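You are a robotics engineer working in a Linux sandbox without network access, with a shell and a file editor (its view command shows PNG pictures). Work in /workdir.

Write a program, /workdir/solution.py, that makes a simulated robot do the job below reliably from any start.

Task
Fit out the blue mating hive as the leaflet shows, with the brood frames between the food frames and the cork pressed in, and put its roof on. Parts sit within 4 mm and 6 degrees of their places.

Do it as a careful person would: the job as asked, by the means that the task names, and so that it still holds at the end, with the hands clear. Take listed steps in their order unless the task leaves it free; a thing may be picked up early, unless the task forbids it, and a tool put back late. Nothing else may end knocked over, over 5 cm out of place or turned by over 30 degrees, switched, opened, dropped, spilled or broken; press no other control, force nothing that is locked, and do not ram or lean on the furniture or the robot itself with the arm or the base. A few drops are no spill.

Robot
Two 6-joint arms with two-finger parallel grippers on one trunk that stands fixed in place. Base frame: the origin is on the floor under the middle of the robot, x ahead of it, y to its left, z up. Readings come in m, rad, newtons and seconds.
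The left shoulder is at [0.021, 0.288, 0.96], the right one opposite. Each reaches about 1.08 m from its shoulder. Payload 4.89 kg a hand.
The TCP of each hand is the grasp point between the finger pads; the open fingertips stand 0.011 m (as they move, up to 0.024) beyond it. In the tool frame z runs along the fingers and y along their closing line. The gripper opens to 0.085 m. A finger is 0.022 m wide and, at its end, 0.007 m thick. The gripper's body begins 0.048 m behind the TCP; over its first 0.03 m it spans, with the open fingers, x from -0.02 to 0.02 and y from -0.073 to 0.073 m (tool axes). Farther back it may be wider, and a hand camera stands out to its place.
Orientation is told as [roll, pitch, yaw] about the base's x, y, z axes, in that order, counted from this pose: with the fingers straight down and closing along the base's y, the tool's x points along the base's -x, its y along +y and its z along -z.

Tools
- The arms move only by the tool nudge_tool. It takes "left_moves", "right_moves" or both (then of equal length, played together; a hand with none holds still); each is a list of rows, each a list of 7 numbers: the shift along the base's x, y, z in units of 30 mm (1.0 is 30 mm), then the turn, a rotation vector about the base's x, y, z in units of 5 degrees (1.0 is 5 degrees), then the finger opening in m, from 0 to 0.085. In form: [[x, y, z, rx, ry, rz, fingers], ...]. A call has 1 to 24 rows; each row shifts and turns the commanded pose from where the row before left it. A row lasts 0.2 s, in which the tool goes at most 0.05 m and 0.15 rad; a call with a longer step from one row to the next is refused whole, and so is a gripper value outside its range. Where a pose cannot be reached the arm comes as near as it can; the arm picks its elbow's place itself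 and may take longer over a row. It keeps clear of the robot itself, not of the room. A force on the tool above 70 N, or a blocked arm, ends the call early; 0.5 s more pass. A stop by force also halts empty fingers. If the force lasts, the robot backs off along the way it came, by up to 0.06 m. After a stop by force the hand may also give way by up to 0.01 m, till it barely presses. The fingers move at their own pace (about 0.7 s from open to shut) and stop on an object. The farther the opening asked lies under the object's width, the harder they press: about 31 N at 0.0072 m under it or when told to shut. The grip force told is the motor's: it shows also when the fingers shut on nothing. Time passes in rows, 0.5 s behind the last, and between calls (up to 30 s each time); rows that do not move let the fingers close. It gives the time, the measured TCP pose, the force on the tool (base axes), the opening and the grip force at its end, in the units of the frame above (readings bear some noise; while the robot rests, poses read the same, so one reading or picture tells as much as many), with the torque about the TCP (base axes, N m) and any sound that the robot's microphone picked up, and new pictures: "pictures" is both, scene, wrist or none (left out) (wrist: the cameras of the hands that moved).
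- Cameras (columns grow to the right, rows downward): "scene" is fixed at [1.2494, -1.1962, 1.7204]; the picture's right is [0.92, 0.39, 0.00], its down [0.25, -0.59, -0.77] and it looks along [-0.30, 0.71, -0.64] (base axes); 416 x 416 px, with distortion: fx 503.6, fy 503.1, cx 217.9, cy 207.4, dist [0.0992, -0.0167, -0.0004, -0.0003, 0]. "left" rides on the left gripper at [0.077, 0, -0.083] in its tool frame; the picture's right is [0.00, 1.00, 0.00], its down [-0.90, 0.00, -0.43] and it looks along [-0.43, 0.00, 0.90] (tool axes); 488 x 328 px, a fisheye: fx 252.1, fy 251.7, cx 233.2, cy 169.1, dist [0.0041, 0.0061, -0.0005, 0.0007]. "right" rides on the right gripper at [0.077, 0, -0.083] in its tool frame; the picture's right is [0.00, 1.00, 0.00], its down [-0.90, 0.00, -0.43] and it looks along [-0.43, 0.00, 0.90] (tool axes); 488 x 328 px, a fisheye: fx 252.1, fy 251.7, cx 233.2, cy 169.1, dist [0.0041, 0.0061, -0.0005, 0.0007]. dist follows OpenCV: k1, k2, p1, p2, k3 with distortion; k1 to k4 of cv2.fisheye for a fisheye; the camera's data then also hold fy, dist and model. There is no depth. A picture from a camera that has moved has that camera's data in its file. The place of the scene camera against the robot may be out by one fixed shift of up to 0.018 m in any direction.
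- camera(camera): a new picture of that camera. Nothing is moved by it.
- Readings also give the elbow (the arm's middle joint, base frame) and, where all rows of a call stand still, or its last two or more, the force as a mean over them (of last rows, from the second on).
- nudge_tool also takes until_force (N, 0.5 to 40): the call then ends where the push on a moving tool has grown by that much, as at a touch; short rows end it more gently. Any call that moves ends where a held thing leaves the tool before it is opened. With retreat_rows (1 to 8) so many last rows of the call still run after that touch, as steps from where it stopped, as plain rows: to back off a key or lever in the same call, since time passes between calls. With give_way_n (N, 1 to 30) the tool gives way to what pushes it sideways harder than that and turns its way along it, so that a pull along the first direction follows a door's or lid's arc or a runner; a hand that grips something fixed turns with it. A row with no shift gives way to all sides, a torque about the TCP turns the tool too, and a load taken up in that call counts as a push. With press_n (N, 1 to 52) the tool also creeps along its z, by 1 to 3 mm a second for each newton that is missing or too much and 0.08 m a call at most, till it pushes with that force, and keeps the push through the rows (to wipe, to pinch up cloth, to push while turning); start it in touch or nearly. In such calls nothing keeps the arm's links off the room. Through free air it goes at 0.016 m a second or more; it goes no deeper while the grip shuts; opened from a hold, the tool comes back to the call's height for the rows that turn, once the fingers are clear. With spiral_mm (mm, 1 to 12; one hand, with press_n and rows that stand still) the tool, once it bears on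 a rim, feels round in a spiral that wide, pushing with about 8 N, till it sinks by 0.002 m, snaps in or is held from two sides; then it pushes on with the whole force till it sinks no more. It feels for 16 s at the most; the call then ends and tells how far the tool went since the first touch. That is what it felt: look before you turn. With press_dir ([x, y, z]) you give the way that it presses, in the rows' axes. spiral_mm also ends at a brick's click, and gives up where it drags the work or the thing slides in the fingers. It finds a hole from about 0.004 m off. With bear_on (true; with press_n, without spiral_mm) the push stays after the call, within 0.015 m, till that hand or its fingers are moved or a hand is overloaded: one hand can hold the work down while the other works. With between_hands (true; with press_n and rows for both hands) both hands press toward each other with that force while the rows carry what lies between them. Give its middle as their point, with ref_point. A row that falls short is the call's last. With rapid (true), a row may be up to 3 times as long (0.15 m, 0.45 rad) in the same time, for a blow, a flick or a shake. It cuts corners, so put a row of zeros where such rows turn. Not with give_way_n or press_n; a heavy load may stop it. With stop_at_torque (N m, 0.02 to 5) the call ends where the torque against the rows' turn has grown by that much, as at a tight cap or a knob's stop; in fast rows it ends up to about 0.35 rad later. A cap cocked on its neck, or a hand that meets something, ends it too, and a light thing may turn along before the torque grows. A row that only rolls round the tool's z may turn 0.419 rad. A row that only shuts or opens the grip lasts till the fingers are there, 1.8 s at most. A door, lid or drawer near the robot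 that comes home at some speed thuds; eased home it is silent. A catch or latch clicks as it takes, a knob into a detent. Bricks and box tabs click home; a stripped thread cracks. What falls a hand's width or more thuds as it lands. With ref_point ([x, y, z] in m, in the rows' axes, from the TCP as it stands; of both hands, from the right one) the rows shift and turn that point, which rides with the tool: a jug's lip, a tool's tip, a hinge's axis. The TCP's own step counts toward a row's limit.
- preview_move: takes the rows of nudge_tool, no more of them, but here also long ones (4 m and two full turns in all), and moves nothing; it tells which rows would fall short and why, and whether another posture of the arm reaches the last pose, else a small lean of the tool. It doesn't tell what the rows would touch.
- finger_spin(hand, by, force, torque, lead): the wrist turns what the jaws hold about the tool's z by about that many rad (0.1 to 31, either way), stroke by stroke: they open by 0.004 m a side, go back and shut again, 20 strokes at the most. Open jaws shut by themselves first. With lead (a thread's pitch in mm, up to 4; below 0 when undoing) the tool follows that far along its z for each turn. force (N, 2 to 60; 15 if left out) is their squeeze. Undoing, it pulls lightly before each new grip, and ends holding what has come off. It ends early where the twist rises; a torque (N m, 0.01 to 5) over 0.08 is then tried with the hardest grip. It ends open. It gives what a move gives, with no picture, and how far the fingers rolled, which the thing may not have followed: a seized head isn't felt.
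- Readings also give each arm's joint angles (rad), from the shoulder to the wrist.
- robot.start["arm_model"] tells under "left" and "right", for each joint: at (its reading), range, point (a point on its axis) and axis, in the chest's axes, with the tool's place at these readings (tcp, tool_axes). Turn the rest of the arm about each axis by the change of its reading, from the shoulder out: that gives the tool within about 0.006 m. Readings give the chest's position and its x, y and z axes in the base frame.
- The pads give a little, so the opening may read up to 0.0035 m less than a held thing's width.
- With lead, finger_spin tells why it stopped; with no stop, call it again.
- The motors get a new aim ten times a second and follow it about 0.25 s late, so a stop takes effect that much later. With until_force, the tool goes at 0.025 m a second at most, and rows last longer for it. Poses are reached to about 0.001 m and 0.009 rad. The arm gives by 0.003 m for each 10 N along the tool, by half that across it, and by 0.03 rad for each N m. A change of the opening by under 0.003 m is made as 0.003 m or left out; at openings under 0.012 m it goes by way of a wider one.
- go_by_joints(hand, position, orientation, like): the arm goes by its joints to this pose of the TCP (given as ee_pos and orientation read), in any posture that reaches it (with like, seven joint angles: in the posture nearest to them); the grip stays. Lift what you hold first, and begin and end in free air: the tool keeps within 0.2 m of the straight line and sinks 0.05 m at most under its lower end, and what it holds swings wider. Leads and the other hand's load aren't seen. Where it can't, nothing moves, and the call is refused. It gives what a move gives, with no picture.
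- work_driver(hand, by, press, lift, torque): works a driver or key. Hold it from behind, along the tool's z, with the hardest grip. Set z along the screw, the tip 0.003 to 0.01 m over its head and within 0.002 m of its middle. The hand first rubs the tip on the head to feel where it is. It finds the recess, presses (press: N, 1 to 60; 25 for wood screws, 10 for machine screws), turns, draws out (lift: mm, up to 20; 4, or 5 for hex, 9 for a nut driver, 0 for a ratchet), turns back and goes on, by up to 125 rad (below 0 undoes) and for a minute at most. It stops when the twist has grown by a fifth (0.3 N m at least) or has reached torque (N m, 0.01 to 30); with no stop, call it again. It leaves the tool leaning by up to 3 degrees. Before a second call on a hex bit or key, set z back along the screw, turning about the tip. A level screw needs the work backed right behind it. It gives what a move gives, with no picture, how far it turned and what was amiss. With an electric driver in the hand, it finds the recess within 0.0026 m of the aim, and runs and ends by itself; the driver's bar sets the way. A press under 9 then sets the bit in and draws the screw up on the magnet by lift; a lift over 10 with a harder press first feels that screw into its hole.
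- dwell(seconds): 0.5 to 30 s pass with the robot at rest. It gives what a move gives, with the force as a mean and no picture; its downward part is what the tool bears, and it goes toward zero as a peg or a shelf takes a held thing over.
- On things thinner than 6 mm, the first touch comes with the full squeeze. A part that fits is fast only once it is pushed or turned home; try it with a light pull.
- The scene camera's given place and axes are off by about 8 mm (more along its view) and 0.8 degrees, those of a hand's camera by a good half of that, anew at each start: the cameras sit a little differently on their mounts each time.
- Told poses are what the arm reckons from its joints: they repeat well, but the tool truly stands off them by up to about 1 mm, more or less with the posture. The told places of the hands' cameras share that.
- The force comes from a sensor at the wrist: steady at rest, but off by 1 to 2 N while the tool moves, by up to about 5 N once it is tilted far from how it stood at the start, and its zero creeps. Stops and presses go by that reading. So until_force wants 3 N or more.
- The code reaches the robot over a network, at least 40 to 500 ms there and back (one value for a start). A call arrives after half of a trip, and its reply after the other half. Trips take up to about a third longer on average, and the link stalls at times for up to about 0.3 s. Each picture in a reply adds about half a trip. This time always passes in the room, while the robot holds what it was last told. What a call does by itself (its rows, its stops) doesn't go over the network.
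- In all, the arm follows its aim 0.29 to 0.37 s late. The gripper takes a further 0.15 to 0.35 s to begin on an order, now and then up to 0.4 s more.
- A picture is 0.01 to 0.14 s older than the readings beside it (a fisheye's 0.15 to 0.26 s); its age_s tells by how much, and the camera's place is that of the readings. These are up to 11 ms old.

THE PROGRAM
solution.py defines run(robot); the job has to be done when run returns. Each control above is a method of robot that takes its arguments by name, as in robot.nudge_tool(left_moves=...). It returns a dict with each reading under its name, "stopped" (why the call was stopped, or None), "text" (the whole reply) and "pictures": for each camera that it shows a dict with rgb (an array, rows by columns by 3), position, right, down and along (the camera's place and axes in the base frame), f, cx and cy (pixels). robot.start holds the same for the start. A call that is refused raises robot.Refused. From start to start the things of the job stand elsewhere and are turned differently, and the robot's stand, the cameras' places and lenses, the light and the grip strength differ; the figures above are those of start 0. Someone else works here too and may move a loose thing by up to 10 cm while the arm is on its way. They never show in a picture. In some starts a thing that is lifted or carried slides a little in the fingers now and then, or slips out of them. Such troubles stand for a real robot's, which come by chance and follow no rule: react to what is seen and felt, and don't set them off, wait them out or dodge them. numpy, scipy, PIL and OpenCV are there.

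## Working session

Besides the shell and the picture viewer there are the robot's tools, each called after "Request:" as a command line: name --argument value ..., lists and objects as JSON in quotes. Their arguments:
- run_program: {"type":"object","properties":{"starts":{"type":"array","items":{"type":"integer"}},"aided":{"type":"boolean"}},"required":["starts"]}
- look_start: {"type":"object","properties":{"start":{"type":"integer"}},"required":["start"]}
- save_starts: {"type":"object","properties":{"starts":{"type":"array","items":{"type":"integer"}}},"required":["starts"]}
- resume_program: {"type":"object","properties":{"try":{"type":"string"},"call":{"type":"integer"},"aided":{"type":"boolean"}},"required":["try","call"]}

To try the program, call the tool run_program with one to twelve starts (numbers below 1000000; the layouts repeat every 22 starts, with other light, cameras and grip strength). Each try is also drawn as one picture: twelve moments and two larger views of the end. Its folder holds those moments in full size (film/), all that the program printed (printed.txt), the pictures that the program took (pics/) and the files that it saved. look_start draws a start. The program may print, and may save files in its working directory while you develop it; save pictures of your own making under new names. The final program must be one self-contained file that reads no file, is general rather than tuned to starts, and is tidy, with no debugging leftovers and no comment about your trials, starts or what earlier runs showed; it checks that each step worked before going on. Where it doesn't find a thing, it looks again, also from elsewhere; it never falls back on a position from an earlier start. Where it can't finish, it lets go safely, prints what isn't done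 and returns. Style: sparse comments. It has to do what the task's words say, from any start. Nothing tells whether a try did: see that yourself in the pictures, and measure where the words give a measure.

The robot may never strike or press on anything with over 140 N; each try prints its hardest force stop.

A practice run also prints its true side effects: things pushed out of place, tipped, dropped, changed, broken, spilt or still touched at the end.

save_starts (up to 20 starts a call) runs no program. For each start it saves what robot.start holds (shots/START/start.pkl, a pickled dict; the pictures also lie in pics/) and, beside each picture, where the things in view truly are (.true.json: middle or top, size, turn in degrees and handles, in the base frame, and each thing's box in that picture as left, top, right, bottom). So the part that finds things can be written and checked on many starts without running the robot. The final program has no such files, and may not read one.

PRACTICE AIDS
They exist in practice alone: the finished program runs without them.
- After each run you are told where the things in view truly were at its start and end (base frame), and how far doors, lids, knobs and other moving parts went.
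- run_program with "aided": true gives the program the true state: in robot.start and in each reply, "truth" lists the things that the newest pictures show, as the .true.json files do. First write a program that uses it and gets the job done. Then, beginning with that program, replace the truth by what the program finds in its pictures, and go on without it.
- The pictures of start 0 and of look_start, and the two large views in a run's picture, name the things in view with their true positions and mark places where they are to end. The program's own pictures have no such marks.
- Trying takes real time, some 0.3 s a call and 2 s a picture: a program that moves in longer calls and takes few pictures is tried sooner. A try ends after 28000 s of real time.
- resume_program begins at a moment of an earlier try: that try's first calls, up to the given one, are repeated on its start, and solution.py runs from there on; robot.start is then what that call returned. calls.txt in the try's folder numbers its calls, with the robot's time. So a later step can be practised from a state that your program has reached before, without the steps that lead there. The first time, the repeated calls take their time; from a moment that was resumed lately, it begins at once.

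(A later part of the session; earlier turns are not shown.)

```bash
cd /workdir; ls; ls dev dev/src; wc -l dev/src/*; cat dev/src/10_head.py dev/src/20_models.py
```

```text
__pycache__
dev
pics
runs
shots
solution.py
start0
view
dev:
ba.py
base0.py
build.sh
cam.py
collect.py
debug.py
dims.py
ed.py
ev.py
fits.pkl
lg.sh
mont.py
mounts.pkl
ortho.py
sheet.py
show.py
src
sum.py
t1.py
t2.py
t3.py
t4.py
t5.py
t6.py
t7.py
t8.py
truth.py
v.py
x13.npy
x15.npy
z.py

dev/src:
10_head.py
20_models.py
30_vision.py
40_arm.py
50_parts.py
60_job.py
   83 dev/src/10_head.py
  122 dev/src/20_models.py
  295 dev/src/30_vision.py
   97 dev/src/40_arm.py
   70 dev/src/50_parts.py
  454 dev/src/60_job.py
 1121 total
"""Fits out the blue mating hive in the leaflet's order, with the right arm and its hand camera."""
import collections
import copy
import functools
import itertools

import cv2
import numpy as np
from scipy.spatial.transform import Rotation

MM = 0.001
DEG = np.pi / 180
TABLE = 0.745
UP = np.array([0.0, 0.0, 1.0])


# ---------------------------------------------------------------- poses (4 x 4 matrices)

def shift(x=0.0, y=0.0, z=0.0):
    T = np.eye(4)
    T[:3, 3] = x, y, z
    return T


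def mm(x=0.0, y=0.0, z=0.0):
    return shift(x * MM, y * MM, z * MM)


def turn(x=0.0, y=0.0, z=0.0):
    T = np.eye(4)
    T[:3, :3] = Rotation.from_rotvec([x, y, z]).as_matrix()
    return T


def inv(T):
    U = np.eye(4)
    U[:3, :3] = T[:3, :3].T
    U[:3, 3] = -T[:3, :3].T @ T[:3, 3]
    return U


def apply(T, points):
    return np.asarray(points) @ T[:3, :3].T + T[:3, 3]


def rotvec(T):
    return Rotation.from_matrix(T[:3, :3]).as_rotvec()


def yaw_of(T):
    return np.arctan2(T[1, 0] - T[0, 1], T[0, 0] + T[1, 1])


def tilt_of(T):
    return np.arccos(np.clip(T[2, 2], -1, 1))


def wrap(angle):
    return (angle + np.pi) % (2 * np.pi) - np.pi


def norm(v):
    return np.linalg.norm(v, axis=-1)


def unit(v):
    return v / np.maximum(norm(v), 1e-12)[..., None]


def upright(T, z=TABLE):
    return shift(*T[:2, 3], z) @ turn(z=yaw_of(T))


DOWN = turn(y=np.pi)


def hand(yaw=0.0, lean=0.0):
    """Fingers down, closing along y turned by yaw; a lean swings their tips away from the camera."""
    return turn(z=yaw) @ turn(y=-lean) @ DOWN


class Trouble(Exception):
    """A step did not go as meant."""


# ---------------------------------------------------------------- shapes (given in mm)

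def box(x0, x1, y0, y1, z0, z1, colour):
    outline = np.array([[x0, y0], [x1, y0], [x1, y1], [x0, y1]], float)
    return np.c_[outline, [z0] * 4] * MM, np.c_[outline, [z1] * 4] * MM, colour


def block(width, length, z0, z1, colour, x=0, y=0):
    return box(x - width / 2, x + width / 2, y - length / 2, y + length / 2, z0, z1, colour)


def cone(d0, d1, z0, z1, colour, x=0, y=0, sides=24):
    angle = np.arange(sides) * 2 * np.pi / sides
    ring = np.c_[np.cos(angle), np.sin(angle)] / (1 + np.cos(np.pi / sides))
    return (np.c_[ring * d0 + [x, y], [z0] * sides] * MM, np.c_[ring * d1 + [x, y], [z1] * sides] * MM, colour)


def spread(length, pitch):
    n = max(1, round(length / pitch))
    return (np.arange(n)[:, None] + 0.5) / n


class Shape:
    """Convex solids, with points on their edges and faces. Holes are (x, y, z, diameter) in a top face."""

    def __init__(self, solids, holes=(), pitch=3.0, round_=False):
        self.round = round_
        self.pitch = pitch = pitch * MM
        planes, edges, skin = [], [], []
        for low, high, colour in solids:
            low2, high2 = np.roll(low, -1, 0), np.roll(high, -1, 0)
            sides = unit(np.cross(low2 - low, high - low))
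            planes.append(np.r_[np.c_[sides, (sides * low).sum(1)], [[0, 0, -1, -low[0, 2]], [0, 0, 1, high[0, 2]]]])
            code = list(COLOURS).index(colour)
            faces = [(a, b, d, c, n) for a, b, c, d, n in zip(low, low2, high2, high, sides)]
            for ring, n in ((low, -UP), (high, UP)):
                middle = ring.mean(0)
                faces += ([(*ring[[0, 1, 3, 2]], n)] if len(ring) == 4 else
                          [(middle, middle, a, b, n) for a, b in zip(ring, np.roll(ring, -1, 0))])
            for a, b, c, d, n in faces:
                for t in spread(norm(c - a), 2 * pitch):
                    p, q = a + t * (c - a), b + t * (d - b)
                    skin += [[*point, *n, code] for point in p + spread(norm(q - p), 2 * pitch) * (q - p)]
            for i, n in enumerate(sides):
                for a, b, m in ((low[i], low2[i], -UP), (high[i], high2[i], UP), (low[i], high[i], sides[i - 1])):
                    edges += [[*p, *unit(b - a), *n, *m, code] for p in a + spread(norm(b - a), pitch) * (b - a)]
        most = max(map(len, planes))
        self.planes = np.array([np.resize(p, (most, 4)) for p in planes])
        self.corners = np.concatenate([np.r_[low, high] for low, high, _ in solids])

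        edges, skin = np.array(edges), np.array(skin)
        n, m = edges[:, 6:9], edges[:, 9:12]
        buried = np.any([self.distance(edges[:, :3] + 0.2 * MM * unit(d)) < 0 for d in (n + m, n - m, m - n)], 0)
        edges, skin = edges[~buried], skin[self.distance(skin[:, :3] + 0.2 * MM * skin[:, 3:6]) > 0]
        for x, y, z, diameter in holes:
            middle = np.array([x, y, z]) * MM
            out = np.array([[np.cos(a), np.sin(a), 0] for a in np.arange(24) * np.pi / 12])
            edges = np.r_[edges, [[*(middle + r * diameter * MM / 2), *np.cross(UP, r), *-r, *UP, code] for r in out]]
            skin = skin[norm((skin[:, :3] - middle)[:, :2]) > diameter * MM / 2 + pitch]
        self.edges, self.skin = edges, skin

    def distance(self, points):
        """Distance from the solids, never overstated; below zero inside."""
        return (np.tensordot(points, self.planes[..., :3], (-1, -1)) - self.planes[..., 3]).max(-1).min(-1)

    def hides(self, eye, points):
        """Which points lie behind the solids as seen from the eye."""
        room = self.planes[..., 3] - self.planes[..., :3] @ eye
        rate = np.tensordot(points - eye, self.planes[..., :3], (-1, -1))
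        reach = room / np.where(rate == 0, 1e-12, rate)
        enter = np.where(rate < 0, reach, 0).max(-1)
        leave = np.where(rate >= 0, reach, 1).min(-1)
        return ((leave - enter) * norm(points - eye)[:, None] > 0.3 * MM).any(-1)


# Ranges of hue (degrees) and saturation, and how much the colour pales in glare.
COLOURS = {'blue': (198, 222, 0.22, 1, 0), 'green': (105, 150, 0.28, 1, 1), 'yellow': (34, 53, 0.52, 1, 0),
           'brown': (12, 22, 0.38, 0.8, 0), 'orange': (15, 26, 0.62, 1, 1), 'red': (-5, 9, 0.48, 1, 0),
           'wood': (29, 38, 0.27, 0.5, 0.5), 'cork': (28, 37, 0.35, 0.6, 0.2), 'comb': (15, 70, 0, 1, 0),
           'grey': (0, 360, 0, 0.3, 0)}

BOARD, RIM, LEDGE, RAIL = 8, 128, 98, 94
RACK_SLOTS = (-102.5, -63.5, -24.5, 14.5, 49.5, 95.5)
BOTH = (-1, 1)


def frame_shape(colour):
    return Shape([block(20.2, 117.6, 0, 8, colour), block(12, 29.4, 8, 25, colour), block(13.5, 84, -75, 0, 'comb')]
                 + [block(16, 5, -75, 0, 'comb', y=44.3 * s) for s in BOTH])


HIVE = Shape([block(10, 132, 0, RIM, 'blue', x=97 * s) for s in BOTH]
             + [block(184, 6, 0, RIM, 'blue', y=63 * s) for s in BOTH]
             + [block(184, 10, 0, LEDGE, 'blue', y=55 * s) for s in BOTH]
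             + [block(184, 100, 0, 10, 'blue'), block(80, 26, 0, 8, 'blue', y=-79)]
             + [block(6, 5.5, 8, 42, 'grey', x=24 * s, y=-68.75) for s in BOTH]
             + [block(12, 3, 8, 42, 'grey', x=21 * s, y=-73) for s in BOTH]
             + [box(x0, x1, 55 * s - 5, 55 * s + 5, LEDGE, 105, 'grey') for s in BOTH for x0, x1 in
                ((-92, -80), (-58, -48.5), (-37, -32.5), (-9.7, -1.5), (21.2, 29.5), (52, 60.5), (82.6, 92))], pitch=4)
RACK = Shape([block(248, 250, 0, BOARD, 'grey'), block(30, 20, BOARD, 20, 'grey', x=-21.5, y=-85),
              block(25, 25, BOARD, 28, 'grey', x=-88, y=-102)]
             + [block(248, 13, 85, 100, 'grey', y=y) for y in (-1.5, 110.5)]
             + [block(10, 10, BOARD, 85, 'grey', x=119 * s, y=y) for s in BOTH for y in (-1.5, 110.5)], pitch=6)
LOADED_RACK = Shape([block(248, 250, 0, BOARD, 'grey'), block(38, 92, 34, 102, 'green', x=RACK_SLOTS[-1], y=54.5)]
                    + [block(20, 118, RAIL, 102, colour, x=x, y=54.5)
                       for x, colour in zip(RACK_SLOTS, ('yellow', 'yellow', 'brown', 'brown'))], pitch=6)
SLIDE = Shape([block(40.2, 4, 0, 50, 'orange'), block(28, 4, 50, 66, 'orange')], pitch=1.5)
FEEDER = Shape([block(3, 92, -60, 8, 'green', x=17.5 * s) for s in BOTH]
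               + [block(32, 3, -60, 8, 'green', y=44.5 * s) for s in BOTH]
               + [block(20, 13, 0, 8, 'green', y=52.5 * s) for s in BOTH] + [block(32, 86, -60, -57, 'green')])
LID = Shape([block(38, 92, 0, 3, 'green'), block(12, 26, 3, 18, 'green'), block(30, 84, -5, 0, 'green')], pitch=2)
EXCLUDER = Shape([block(8.4, 118, 0, 8, 'grey'), block(8.4, 30, 8, 25, 'grey'), block(4.4, 95, -80, 0, 'grey')])
BROOD = frame_shape('brown')
FOOD = frame_shape('yellow')
COVER = Shape([block(204, 132, 0, 7, 'wood'), block(182, 118, -4, 0, 'wood'), block(43.5, 13.4, 7, 21, 'wood')],
              holes=[(-60, 0, 7, 22), (56.2, 32, 7, 12)], pitch=4)
HOLDER = Shape([cone(19.5, 19.5, 0, 11, 'red'), cone(11, 11, -15, 0, 'red'), cone(6.6, 11, -21, -15, 'red')],
               pitch=1.5, round_=True)
CORK = Shape([cone(29.8, 29.8, 0, 11, 'cork'), cone(22, 22, -8, 0, 'cork')], pitch=1.5, round_=True)
ROOF = Shape([block(223, 151, 0, 38, 'grey'), block(58, 14, 38, 58, 'wood')], pitch=4)
```

```bash
cd /workdir; cat dev/src/30_vision.py dev/src/40_arm.py
```

```text
# ---------------------------------------------------------------- seeing

def fingertip(gap):
    """How far the fingertips stand beyond the TCP."""
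    return np.sqrt(0.05715 ** 2 - (gap / 2 - 0.005) ** 2) - 0.0325


@functools.cache
def gripper(gap_mm, camera=False):
    """The hand in the tool frame."""
    half, tip = gap_mm / 2, fingertip(gap_mm * MM) / MM
    solids = [block(40, 80, -95, -48, 'grey'), block(76, 80, -200, -95, 'grey')]
    solids += [box(60, 100, -22, 22, -115, -78, 'grey')] * camera
    for s in BOTH:
        solids += [block(22, 7, tip - 7, tip, 'grey', y=s * (half + 3.5)),
                   block(22, 13, tip - 37, tip - 7, 'grey', y=s * (half + 6.5)),
                   block(28, 34, tip - 62, tip - 37, 'grey', y=s * (half + 14)),
                   block(38, half + 30, -90, tip - 62, 'grey', y=s * (half / 2 + 28))]
    return Shape(solids, pitch=4)


class Thing:
    """A shape at a pose. It moves along with what it rides on. Its level is its height if it is known to sit flat."""

    def __init__(self, name, shape, pose=None, level=None):
        self.name, self.shape, self.local, self.level, self.carrier = name, shape, pose, level, None

    @property
    def pose(self):
        return self.carrier.pose @ self.local if self.carrier else self.local

    @pose.setter
    def pose(self, T):
        self.local = inv(self.carrier.pose) @ T if self.carrier else T

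    @property
    def corners(self):
        return apply(self.pose, self.shape.corners)

    def ride(self, carrier):
        pose, self.carrier = self.pose, carrier
        self.pose = pose

    def at(self, pose):
        return Thing(self.name, self.shape, pose)

    def hides(self, eye, points):
        local = inv(self.pose)
        return self.shape.hides(apply(local, eye), apply(local, points))

    def clearance(self, other):
        """The gap between the two, exact enough when it is small."""
        a, b = self.corners, other.corners
        apart = np.maximum(a.min(0) - b.max(0), b.min(0) - a.max(0)).max()
        if apart > 0.02:
            return apart
        T = inv(other.pose) @ self.pose
        return min(other.shape.distance(apply(T, self.shape.edges[:, :3])).min(),
                   self.shape.distance(apply(inv(T), other.shape.edges[:, :3])).min())


class View:
    """A picture. The mount, which may be shared and changed, corrects the camera's told place."""

    def __init__(self, picture, mount=None, hands=()):
        self.rgb = np.asarray(picture['rgb'], np.float32)
        self.lens = picture
        self.told = shift(*picture['position'])
        self.told[:3, :3] = Rotation.from_matrix(np.transpose([picture[k] for k in ('right', 'down', 'along')])).as_matrix()
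        self.mount = np.eye(4) if mount is None else mount
        self.hands = list(hands)
        hue, saturation, value = cv2.split(cv2.cvtColor(cv2.GaussianBlur(self.rgb, (0, 0), 0.6), cv2.COLOR_RGB2HSV))
        glare = np.clip((value - 195) / 45, 0, 1)
        likeness = []
        for h0, h1, s0, s1, pales in COLOURS.values():
            h1, s0 = h1 + 22 * pales * glare, s0 * (1 - 0.55 * pales * glare)
            off_hue = np.maximum(abs((hue - (h0 + h1) / 2 + 180) % 360 - 180) - (h1 - h0) / 2, 0)
            off_saturation = np.maximum(np.maximum(s0 - saturation, saturation - s1), 0)
            likeness.append(np.exp(-(off_hue / (3 + 0.12 * (h1 - h0))) ** 2 - (off_saturation / 0.08) ** 2))
        dark = np.clip((80 - value) / 70, 0, 0.6)
        self.likeness = np.maximum(likeness, dark).astype(np.float32)

    @property
    def pose(self):
        return self.told @ self.mount

    def moved(self, T):
        """The same camera and hand after a motion, to foresee what it will show."""
        view = copy.copy(self)
        view.told, view.hands = T @ self.told, [thing.at(T @ thing.pose) for thing in self.hands]
        return view

    def project(self, points):
        x, y, z = np.moveaxis(apply(inv(self.pose), points), -1, 0)
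        k = self.lens['dist']
        if self.lens['model'] == 'fisheye':
            r = np.hypot(x, y) + 1e-12
            t = np.arctan2(r, z)
            s = t * np.polyval([*k[::-1], 1], t * t) / r
            u, v = x * s, y * s
        else:
            x, y = x / z, y / z
            r2 = np.minimum(x * x + y * y, 1)
            s = np.polyval([k[4], k[1], k[0], 1], r2)
            u = x * s + 2 * k[2] * x * y + k[3] * (r2 + 2 * x * x)
            v = y * s + 2 * k[3] * x * y + k[2] * (r2 + 2 * y * y)
        return np.stack([self.lens['f'] * u + self.lens['cx'], self.lens['fy'] * v + self.lens['cy']], -1).astype(np.float32)

    def shows(self, points, owner=None, others=()):
        """Which points of the owner are in sight. What they merely touch does not hide them."""
        uv = self.project(points)
        seen = ((uv > 3) & (uv < np.array(self.rgb.shape[1::-1]) - 4)).all(-1)
        seen &= norm(uv - [self.lens['cx'], self.lens['cy']]) < 1.02 * self.lens['f']
        eye = self.pose[:3, 3]
        rays = unit(points - eye)
        for thing in [*self.hands, *others, *[owner] * bool(owner)]:
            corners = thing.corners
            middle = corners.mean(0)
            near = seen & (norm(np.cross(middle - eye, rays)) < norm(corners - middle).max())
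            seen[near] = ~thing.hides(eye, (points - rays * 0.003 * (thing in others))[near])
        return seen

    def like(self, uv, codes, rise=1.0):
        """How well the pixels match the colours with these codes. A face that does not look up may be tinged."""
        col, row = (np.clip(np.rint(uv[..., i]).astype(int), 0, self.rgb.shape[1 - i] - 1) for i in (0, 1))
        return np.maximum(self.likeness[codes.astype(int), row, col], 0.35 * (1 - np.clip(rise, 0, 1)))


Trace = collections.namedtuple('Trace', 'place strength share points pull outline')


def sample(image, uv):
    return cv2.remap(image, uv, None, cv2.INTER_LINEAR, borderMode=cv2.BORDER_REPLICATE)


def trace(view, thing, others, reach):
    """For each visible edge point: the steps in the picture across it, and its pixels per metre across it."""
    E, R, eye = thing.shape.edges, thing.pose[:3, :3], view.pose[:3, 3]
    points = apply(thing.pose, E[:, :3])
    along, n, m = (E[:, i:i + 3] @ R.T for i in (3, 6, 9))
    ray = unit(points - eye)
    front = np.stack([(n * ray).sum(1), (m * ray).sum(1)]) < 0
    outline = front[0] != front[1]
    keep = (outline | front[0] & ((n * m).sum(1) < 0.7)) & (norm(np.cross(along, ray)) > 0.25)
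    keep[keep] = view.shows(points[keep], thing, others)
    if not keep.any():
        return None
    points, outline, codes = points[keep], outline[keep, None], E[keep, 12, None]
    across = unit(np.cross(along, ray))[keep]
    across *= np.where((across * (n + m)[keep]).sum(1) < 0, -1, 1)[:, None]
    pixel = norm(points - eye)[:, None] / view.lens['f']
    offsets = np.arange(-reach - 2, reach + 2.1, 0.5)
    line = points[:, None] + (across * pixel)[:, None] * offsets[:, None]
    aside = (unit(np.cross(ray[keep], across)) * pixel)[:, None]
    uv = view.project(line)
    colour = (sample(view.rgb, uv) + sample(view.rgb, view.project(line + aside))
              + sample(view.rgb, view.project(line - aside))) / 3
    slope = norm(colour[:, 2:] - colour[:, :-2]) / (colour[:, 1:-1].mean(-1) + 60)
    before, here, after = slope[:, 2:-4], slope[:, 3:-3], slope[:, 4:-2]
    inner = view.like(uv[:, :-8], codes, np.where(front[0], n[:, 2], m[:, 2])[keep, None])
    outer = view.like(uv[:, 8:], codes)
    match = np.where(outline, (0.2 + 0.8 * inner) * (1 - 0.4 * outer), 0.1 + 0.3 * (inner + outer))
    strength = ((here >= before) & (here > after)) * here ** 2 / (here ** 2 + 0.08 ** 2) * match
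    place = offsets[4:-4] + 0.25 * np.clip((after - before) / np.maximum(2 * here - before - after, 1e-6), -1, 1)
    share = np.minimum(thing.shape.pitch * norm(np.cross(along, ray))[keep, None] / pixel / 4, 1)
    return Trace(place, strength, share, points, across / pixel, outline[:, 0])


def leverage(traced, frame):
    """How small shifts and turns in the frame's axes move the traced edges."""
    return np.c_[traced.pull @ frame[:3, :3], np.cross(traced.points - frame[:3, 3], traced.pull) @ frame[:3, :3]]


def nudge(delta):
    return shift(*delta[:3]) @ turn(*delta[3:])


def departure(T):
    return np.r_[T[:3, 3], rotvec(T)]


def fit(thing, views, others, slack, reaches=(6, 4, 3, 2), pivot=None, calibrate=False):
    """Lays the thing's edges on those in the pictures; slack is its doubt in mm and degrees, in the base's or the pivot's axes."""
    found = thing.at(thing.pose)
    if pivot is None:
        pivot = inv(thing.pose) @ shift(*thing.pose[:3, 3])
    doubt = np.r_[slack, [4, 4, 8, 0.5, 0.5, 0.5] if calibrate else [1e-3] * 6] * np.tile(np.repeat([MM, DEG], 3), 2)
    for reach in reaches:
        rows = [(t.place, t.strength, t.share, np.c_[leverage(t, found.pose @ pivot), -leverage(t, view.pose)])
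                for view in views if (t := trace(view, found, others, reach))]
        if not rows:
            break
        place, strength, share, slopes = map(np.concatenate, zip(*rows))
        gone = np.r_[departure(inv(thing.pose @ pivot) @ found.pose @ pivot), departure(views[0].mount) * calibrate]
        delta = np.zeros(12)
        for width in np.geomspace(reach / 2, max(0.6, reach / 6), 8):
            weight = strength * np.exp(-0.5 * ((place - (slopes @ delta)[:, None]) / width) ** 2)
            weight *= share / (weight.sum(1, keepdims=True) + 0.3) / (2 * width) ** 2
            delta = np.linalg.solve(slopes.T * weight.sum(1) @ slopes + np.diag(doubt ** -2),
                                    slopes.T @ (weight * place).sum(1) - gone / doubt ** 2)
        found.pose = found.pose @ pivot @ nudge(delta[:6]) @ inv(pivot)
        if calibrate:
            views[0].mount[:] = views[0].mount @ nudge(delta[6:])
    return found


def agreement(thing, views, others=()):
    """How well the pictures bear out the thing's outline and colour, from 0 to 1."""
    edge, face, facing = [], [], 0
    for view in views:
        if t := trace(view, thing, others, 2):
            edge += list((t.strength * np.exp(-0.5 * (t.place / 1.2) ** 2)).max(1)[t.outline])
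        skin = thing.shape.skin
        points, normals = apply(thing.pose, skin[:, :3]), skin[:, 3:6] @ thing.pose[:3, :3].T
        seen = (normals * unit(view.pose[:3, 3] - points)).sum(1) > 0.2
        facing += seen.sum()
        seen[seen] = view.shows(points[seen], thing, others)
        face += list(view.like(view.project(points[seen]), skin[seen, 6], normals[seen, 2]))
    return np.mean(edge) * np.mean(face) * min(1, 8 * len(face) / facing) if edge and face else 0.0


def search(shape, rest, views, others, centre, radius, count=4):
    """Likely poses near the centre for a shape that lies as at rest, from its look from above."""
    rest = shift(-rest[0, 3], -rest[1, 3]) @ rest
    extent = norm(apply(rest, shape.corners)[:, :2]).max()
    cell = np.clip(extent / 15, 2 * MM, 6 * MM)
    n, pad = int(radius / cell), int(extent / cell) + 2
    axis = np.arange(-n - pad, n + pad + 1) * cell
    ground = np.stack(np.meshgrid(axis + centre[0], axis + centre[1], indexing='ij'), -1)

    def from_above(marks, rise):
        marks = marks[rise > 0.6]
        marks = marks[~shape.hides(rest[2, :3] * 10, marks[:, :3])]
        return marks[np.random.default_rng(0).permutation(len(marks))[:60]]

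    up = rest[2, :3]
    skin = from_above(shape.skin, shape.skin[:, 3:6] @ up)
    rises = np.sort([shape.edges[:, 6:9] @ up, shape.edges[:, 9:12] @ up], 0)
    edges = from_above(shape.edges, (rises[1] > 0.1) & (rises[0] < 0.1) & (abs(shape.edges[:, 3:6] @ up) < 0.7))

    @functools.cache
    def layer(level):
        points = np.dstack([ground, np.full(ground.shape[:2], level * cell)])
        coarse = points[::4, ::4]
        seen = [cv2.resize(view.shows(coarse.reshape(-1, 3), None, others).reshape(coarse.shape[:2]).astype(np.float32),
                           points.shape[:2]) > 0.99 for view in views]
        return [view.project(points) for view in views], np.array(seen)

    def blend(maps, seen):
        return ((np.array(maps) * seen).sum(0) + 0.02) / (seen.sum(0) + 0.1)

    @functools.cache
    def colour_map(level, code):
        places, seen = layer(level)
        return blend([view.like(uv, np.array(code)) for view, uv in zip(views, places)], seen)

    @functools.cache
    def step_map(level, eighth):
        places, seen = layer(level)
        d = 1.3 * np.array([-np.sin(eighth * np.pi / 8), np.cos(eighth * np.pi / 8)])
        maps = []
        for view, uv in zip(views, places):
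            flat = cv2.GaussianBlur(sample(view.rgb, uv), (0, 0), 0.6)
            a, b = (cv2.warpAffine(flat, np.array([[1, 0, s * d[1]], [0, 1, s * d[0]]]), flat.shape[:2]) for s in BOTH)
            step = norm(a - b) / (flat.mean(-1) + 60)
            maps.append(step ** 2 / (step ** 2 + 0.25 ** 2))
        return blend(maps, seen)

    def gather(source, points, kinds):
        total = 0
        for (i, j), z, kind in zip(np.rint(points[:, :2] / cell).astype(int) + pad, points[:, 2], kinds):
            total = total + source(round(z / cell), kind)[i:i + 2 * n + 1, j:j + 2 * n + 1]
        return total / len(points)

    turns = 1 if shape.round and abs(up[2]) > 0.9 else 72
    poses = [turn(z=2 * np.pi * k / turns) @ rest for k in range(turns)]
    scores = []
    for T in poses:
        along = edges[:, 3:6] @ T[:3, :3].T
        eighths = np.rint(np.arctan2(along[:, 1], along[:, 0]) * 8 / np.pi).astype(int) % 8
        scores.append(gather(colour_map, apply(T, skin[:, :3]), skin[:, 6]) * gather(step_map, apply(T, edges[:, :3]), eighths))
    scores, found = np.array(scores, np.float32), []
    for _ in range(count):
        k, i, j = np.unravel_index(scores.argmax(), scores.shape)
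        found.append(shift(*ground[i + pad, j + pad]) @ poses[k])
        scores[np.arange(k - 4, k + 5) % turns, max(i - 4, 0):i + 5, max(j - 4, 0):j + 5] = 0
    return found


def best_fit(thing, poses, views, others, slack, **options):
    """The best of the fits that begin at these poses, with its agreement."""
    fits = [fit(thing.at(pose), views, others, slack, **options) for pose in poses]
    return max(((found.pose, agreement(found, views, others)) for found in fits), key=lambda result: result[1], default=(None, 0))


# ---------------------------------------------------------------- the arm

class Arm:
    ROLL_LIMIT = 170 * DEG
    SPARE = 0.005

    def __init__(self, robot, side):
        self.robot, self.side = robot, side
        model = robot.start['arm_model'][side]
        point, axis = np.array(model['point']), np.array(model['axis'])
        tcp, tool_z = np.array(model['tcp']), np.array(model['tool_axes'][2])
        self.base = point[0] + robot.start['chest position']
        self.offset = (point[5] - point[0]) @ axis[1]
        self.upper = norm(np.cross(point[3] - point[1], axis[1]))
        self.fore = norm(np.cross(point[4] - point[3], axis[1]))
        self.wrist = abs((point[6] - point[5]) @ axis[5])
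        self.tool = (tcp - point[5]) @ tool_z
        self.grip = 0.085
        self.read(robot.start)

    def read(self, reply):
        self.reply = reply
        self.pose = shift(*reply[self.side + '_ee_pos'])
        self.pose[:3, :3] = Rotation.from_euler('xyz', reply[self.side + '_orientation']).as_matrix() @ DOWN[:3, :3]
        self.gap = reply[self.side + '_finger_gap']
        self.force = np.array(reply.get(self.side + '_mean force', reply[self.side + '_force']))
        self.stopped = reply['stopped']

    def wrist_joints(self, T):
        """The middles of the wrist's housings at a tool pose, from the hand inward, and the arm's bearing."""
        last = T[:3, 3] - self.tool * T[:3, 2]
        w = last - self.base
        bearing = np.arctan2(w[1], w[0]) - np.arcsin(np.clip(self.offset / norm(w[:2]), -1, 1))
        side = np.array([-np.sin(bearing), np.cos(bearing), 0])
        middle = last - self.wrist * unit(np.cross(T[:3, 2], side))
        return np.array([last, middle, middle - self.offset * side]), bearing

    def posture(self, T):
        """Spare reach, the wrist's roll and the arm's bearing at a tool pose."""
        (last, middle, first), bearing = self.wrist_joints(T)
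        roll = np.arctan2(np.cross(middle - last, T[:3, 0]) @ T[:3, 2], (middle - last) @ T[:3, 0])
        return self.upper + self.fore - norm(first - self.base), roll, bearing

    def reaches(self, *poses, spare=SPARE):
        states = [self.posture(T) for T in poses]
        return all(s > spare and abs(roll) < self.ROLL_LIMIT for s, roll, _ in states)

    def drawn_in(self, T):
        """The pose moved toward the shoulder as far as it takes to reach it."""
        inward = unit(np.r_[(self.base - T[:3, 3])[:2], 0])
        while (spare := self.posture(T)[0]) < self.SPARE:
            T = shift(*inward * (self.SPARE - spare + MM)) @ T
        return T

    def heading(self, T):
        """A pose as position, yaw counted within the wrist's range, and swing."""
        _, roll, bearing = self.posture(T)
        yaw = bearing - roll + wrap(yaw_of(T @ DOWN) - bearing + roll)
        return np.r_[T[:3, 3], yaw, rotvec(turn(z=-yaw) @ T @ DOWN)[:2]]

    def line(self, A, B, step=0.04):
        a, b = self.heading(A), self.heading(B)
        n = max(1, int(np.ceil(max(norm(b[:3] - a[:3]) / step, norm(b[3:] - a[3:]) / 0.13))))
        states = [a + (b - a) * k / n for k in range(1, n + 1)]
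        return [shift(*s[:3]) @ turn(z=s[3]) @ turn(s[4], s[5]) @ DOWN for s in states]

    def send(self, steps, hold=0, look=False, **options):
        """Plays (shift, rotation vector) steps; stops at the first call that is cut short."""
        rows = [[*map(float, d / 0.03), *map(float, w / (5 * DEG)), float(self.grip)] for d, w in steps]
        rows += [[0.0] * 6 + [float(self.grip)]] * max(hold, 2 * look)
        for i in range(0, len(rows), 24):
            if look and i + 24 >= len(rows):
                options['pictures'] = 'wrist'
            self.read(self.robot.nudge_tool(**{self.side + '_moves': rows[i:i + 24]}, **options))
            if 'left the tool' in (self.stopped or ''):
                raise Trouble('it slipped out of the fingers')
            if self.stopped:
                break

    def move(self, *poses, grip=None, step=0.04, **options):
        if grip is not None:
            self.grip = grip
        path = [self.pose]
        for T in poses:
            path += self.line(path[-1], T, step)
        self.send([(B[:3, 3] - A[:3, 3], rotvec(B @ inv(A))) for A, B in zip(path, path[1:])], **options)

    def slide(self, d, step=0.02, **options):
        """A straight shift of the commanded pose."""
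        n = max(1, int(np.ceil(norm(d) / step)))
        self.send([(np.asarray(d) / n, np.zeros(3))] * n, **options)

    def fingers(self, grip, **options):
        self.grip = grip
        self.send([], hold=4, **options)
```

```bash
cd /workdir; cat dev/src/50_parts.py; cat dev/debug.py; cat dev/build.sh dev/lg.sh dev/sum.py
```

```text
# ---------------------------------------------------------------- the parts

Hold = collections.namedtuple('Hold', 'point yaw width depth cost', defaults=[0])
Plan = collections.namedtuple('Plan', 'grasp width seat')


class Part(Thing):
    """A part with its seat on a base.

    holds: where to grip (mm), the closing line's turn from the part's y (degrees), the width there and
    how far the fingertips go beyond that point. mouth: the height (mm) for the last look before it goes in.
    leeway: how high (mm) it may stop and still be in.
    """

    def __init__(self, name, shape, base, seat, holds, mouth, turns=(0, 180), sway=1, leeway=3):
        super().__init__(name, shape)
        self.base, self.seat, self.holds, self.sway = base, seat, holds, sway
        self.mouth, self.leeway = mouth * MM, leeway * MM
        self.turns = range(0, 360, 15) if shape.round else turns

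    def seats(self):
        return [self.seat @ turn(z=angle * DEG) for angle in self.turns]

    def entry(self, seat):
        """Where the part is let go. The slide goes part way into its guides, leaning off the wall."""
        return seat @ mm(0, 1, 24) @ turn(x=4 * DEG) if self.shape is SLIDE else seat

    def nearest_seat(self):
        """The way to sit that is most like its present pose, in the base frame."""
        pose = inv(self.base.pose) @ self.pose
        seats = [self.seat @ turn(z=yaw_of(pose))] if self.shape.round else self.seats()
        return self.base.pose @ min(seats, key=lambda seat: norm(rotvec(inv(seat) @ pose)))

    def miss(self):
        """How far its worst corner is from where it belongs."""
        return norm(self.corners - apply(self.nearest_seat(), self.shape.corners)).max()


def leaflet(hive):
    """The parts in the leaflet's order. The hive's entrance is at its -y side."""
    def either_way(point, yaw, *rest):
        return [Hold(point, yaw, *rest), Hold(point, yaw + 180, *rest)]

    def all_round(point, *rest):
        return [Hold(point, yaw, *rest) for yaw in range(0, 360, 15)]

    def frame(name, shape, x):
        return Part(name, shape, hive, mm(x, 0, LEDGE), either_way((0, 0, 17), 0, 30, 6), mouth=37)

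    feeder = Part('feeder', FEEDER, hive, mm(-69.2, 0, LEDGE), either_way((17.5, 0, 1), 90, 3, 8), mouth=37)
    cover = Part('inner cover', COVER, hive, mm(0, 0, RIM),
                 either_way((0, 0, 14), 0, 14, 5) + either_way((0, 0, 14), 90, 44, 5, 8), mouth=12, turns=(0,), sway=2, leeway=2)
    return [
        Part('entrance slide', SLIDE, hive, mm(0, -68.6, 10),
             [Hold((0, -7, 59), 90, 28, 6), Hold((0, -7, 59), 270, 28, 6, 40)], mouth=14, turns=(0,), leeway=5),
        feeder,
        Part('feeder lid', LID, feeder, mm(0, 0, 8), either_way((0, 0, 11), 0, 26, 6), mouth=14, sway=8),
        frame('queen excluder', EXCLUDER, -42.8),
        frame('first brood frame', BROOD, 10),
        frame('second brood frame', BROOD, 41),
        frame('first food frame', FOOD, -21),
        frame('second food frame', FOOD, 71.8),
        cover,
        Part('queen cell holder', HOLDER, cover, mm(56.2, 32, 7), all_round((0, 0, 6), 20, 4), mouth=28, leeway=5),
        Part('cork', CORK, cover, mm(-60, 0, 7), all_round((0, 0, 6), 30, 4), mouth=15, leeway=5.5),
        Part('roof', ROOF, cover, mm(0, 0, -10),
             either_way((0, 0, 48), 0, 14, 7) + either_way((0, 0, 48), 90, 58, 7, 8), mouth=30, sway=2),
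    ]


# ================================================================ DEBUG HOOKS
import pickle, sys, time, traceback
np.set_printoptions(precision=1, suppress=True, linewidth=200)
LOG = open('log.txt', 'w')
STATE = {'calls': 0, 'truth': {}, 'dumps': [], 'job': None}
TRUE = {HIVE: 'hive body', FEEDER: 'frame feeder', EXCLUDER: 'queen excluder', FOOD: 'food frame', BROOD: 'brood frame', LID: 'feeder lid',
        SLIDE: 'entrance slide', COVER: 'inner cover', HOLDER: 'queen cell holder', ROOF: 'hive roof', CORK: 'vent cork', RACK: 'frame rack'}


def log(*a):
    print(f"[{STATE['calls']}]", *a, file=LOG, flush=True)


def vs_truth(t):
    if t.local is None:
        return 'unknown'
    c = (t.shape.corners.max(0) + t.shape.corners.min(0)) / 2
    p = apply(t.pose, c)
    s = f"at {np.round(p * 1000).astype(int)} yaw {yaw_of(t.pose) / DEG:.1f} tilt {tilt_of(t.pose) / DEG:.1f}"
    cands = [x for x in STATE['truth'].get(TRUE[t.shape], [])]
    if cands:
        x = min(cands, key=lambda x: norm(p - x['centre']))
        s += f" | err {(p - x['centre']) * 1000} dyaw {(yaw_of(t.pose) / DEG - x['yaw'] + 90) % 180 - 90:.1f} truetilt {x['tilt']}"
    return s


class Spy:
    def __init__(self, robot):
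        self.robot, self.start = robot, robot.start
        self.take(robot.start)

    def take(self, r):
        new = {}
        for t in r.get('truth') or []:
            if t not in new.setdefault(t['name'], []):
                new[t['name']].append(t)
        STATE['truth'].update(new)

    def __getattr__(self, name):
        def call(**k):
            r = getattr(self.robot, name)(**k)
            STATE['calls'] += 1
            self.take(r)
            STATE['npic'] = STATE.get('npic', 0) + ('right' in (r.get('pictures') or {}))
            if k.get('press_n'):
                log('   press', np.array(r['right_force']), np.array(r['right_ee_pos']) * 1000, r['text'][:150].split('time_s')[0].strip())
            if r['stopped'] and 'force on the tool change' not in r['stopped'] or 'short' in r['text'] or 'sound' in r['text'].lower():
                log('   !', str(r['stopped'])[:60].replace('(right hand): the force on the tool changed', 'touch'), np.array(r['right_force']), np.array(r['right_ee_pos']) * 1000, [l for l in r['text'].split('\n') if 'short' in l or 'sound' in l.lower()])
            return r
        return call


def dump(tag):
    job = STATE['job']
    STATE['dumps'].append(dict(tag=tag, npic=STATE.get('npic', 0), call=STATE['calls'], mount=job.mount.copy(), gap=job.arm.gap, tool=job.arm.pose, held=job.held and job.held.name,
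                               poses={t.name: t.pose for t in job.others()}, truth=dict(STATE['truth'])))


_best_fit = best_fit


def best_fit(*a, **k):
    r = _best_fit(*a, **k)
    STATE['score'] = r[1]
    return r


def hook(name, after):
    if not hasattr(Job, name):
        return
    f = getattr(Job, name)

    def g(self, *a, **k):
        t0 = time.process_time()
        try:
            r = f(self, *a, **k)
        except Trouble as e:
            log(name, 'TROUBLE', e)
            raise
        after(self, r, time.process_time() - t0, *a, **k)
        return r
    setattr(Job, name, g)


def seen(tag):
    def after(self, r, dt, thing, *a, **k):
        log(f"  {tag} {thing.name} {bool(r)} score {STATE.get('score', 0):.2f}", vs_truth(thing))
        dump(f'{tag} {thing.name}')
    return after


def after_hold(self, r, dt, view, plan):
    d = departure(plan.grasp @ self.held.local)
    log(f"  hold score {STATE['score']:.2f} gap {self.arm.gap * 1000:.1f} slip {d[:3] / MM} {d[3:] / DEG}", vs_truth(self.held))
    dump('hold ' + self.held.name)


def after_plan(self, r, dt, part, seats):
    if r is None:
        log('  plan NONE', part.name, f'{dt:.1f}s')
    else:
        log('  plan', part.name, f"w {r.width * 1000:.0f} grasp yaw {yaw_of(r.grasp @ DOWN) / DEG:.0f} lean {tilt_of(r.grasp @ DOWN) / DEG:.0f} tip {apply(r.grasp, [0, 0, fingertip(r.width)]) * 1000} seat yaw {yaw_of(r.seat) / DEG:.0f} {dt:.1f}s")


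def after_lower(self, r, dt, *a, **k):
    p = self.held
    if p:
        d = inv(p.base.pose) @ self.arm.pose @ p.local
        log(f"  lower stopped {r} part-seat {(d - p.seat)[:3, 3] * 1000} force {self.arm.force}")


hook('match', seen('match'))
hook('locate', lambda self, r, dt, thing, *a: log('  ^locate', f'{dt:.1f}s'))
hook('check_hold', after_hold)
hook('plan', after_plan)
hook('lower', after_lower)
hook('calibrate', lambda self, r, dt: log('mount', departure(self.mount) * [1000, 1000, 1000, 57, 57, 57], vs_truth(self.hive)))
hook('seated', lambda self, r, dt, part: log('SEATED' if r else 'NOT SEATED', part.name, round(part.miss() * 1000, 1), (inv(part.base.pose) @ part.pose - part.seat)[:3, 3] * 1000))
hook('fetch', lambda self, r, dt, part, *a: log('fetched', part.name, r is not None, f'gap {self.arm.gap * 1000:.1f}'))
hook('draw_nearer', lambda self, r, dt, part: log('dragged', part.name))
hook('press', lambda self, r, dt, part: log('pressed', part.name, r))
hook('install', lambda *a: None)
hook('put_back', lambda self, r, dt: log('put back'))
hook('__init__', lambda self, r, dt, robot: STATE.update(job=self))
_run = run


def run(robot):
    try:
        _run(Spy(robot))
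    except Exception:
        log(traceback.format_exc())
        print('EXC', sys.exc_info()[1])
    log('cpu', time.process_time())
    pickle.dump(STATE['dumps'], open('dumps.pkl', 'wb'))
#!/bin/bash
cd /workdir; cat dev/src/[0-8]*.py $@ > solution.py; python3 -m py_compile solution.py && wc -l solution.py
#!/bin/bash
# usage: lg.sh run from to [grep]
awk -F'[][]' -v a=$2 -v b=$3 '($2+0)>=a && ($2+0)<=b' /workdir/runs/$1/log.txt | grep -E "${4:-.}" | sed 's/ at \[[^]]*\]//; s/  */ /g; s/frame //' | cut -c1-170
import sys,glob,re
for d in sorted(glob.glob('/workdir/runs/'+sys.argv[1]+'*')):
    out=[];txt=open(d+'/log.txt').read()
    for l in txt.split('\n'):
        c=l.split(']')[0][1:]
        if m:=re.search(r'fetched (.*) True',l):out.append('|'+''.join(w[:2] for w in m[1].split()[-3:]))
        elif m:=re.search(r'lower stopped (\w+) part-seat \[(.*?)\]',l):out.append('%.0f'%float(m[2].split()[2]))
        elif 'NOT SEATED' in l:out.append(f'NS@{c}')
        elif m:=re.search(r'install TROUBLE (.*)',l):out.append(f'<<{m[1]}@{c}>>')
        elif 'dragged' in l:out.append('drag')
        elif 'plan NONE' in l:out.append('noplan')
        elif '^locate' in l and int(c)>7:out.append(f'loc@{c}')
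        elif m:=re.search(r'pressed cork (.*)',l):out.append('p%.1f'%(float(m[1])*1000))
        elif 'out of reach' in l:out.append(f'OOR@{c}')
        elif 'sound' in l:out.append(f'snd@{c}')
        elif re.match(r'\w*Error',l):out.append(l[:80])
    print(d.split('/')[-1],' '.join(out),'DONE' if 'SEATED roof' in txt and 'Traceback' not in txt else 'FAILED')
```

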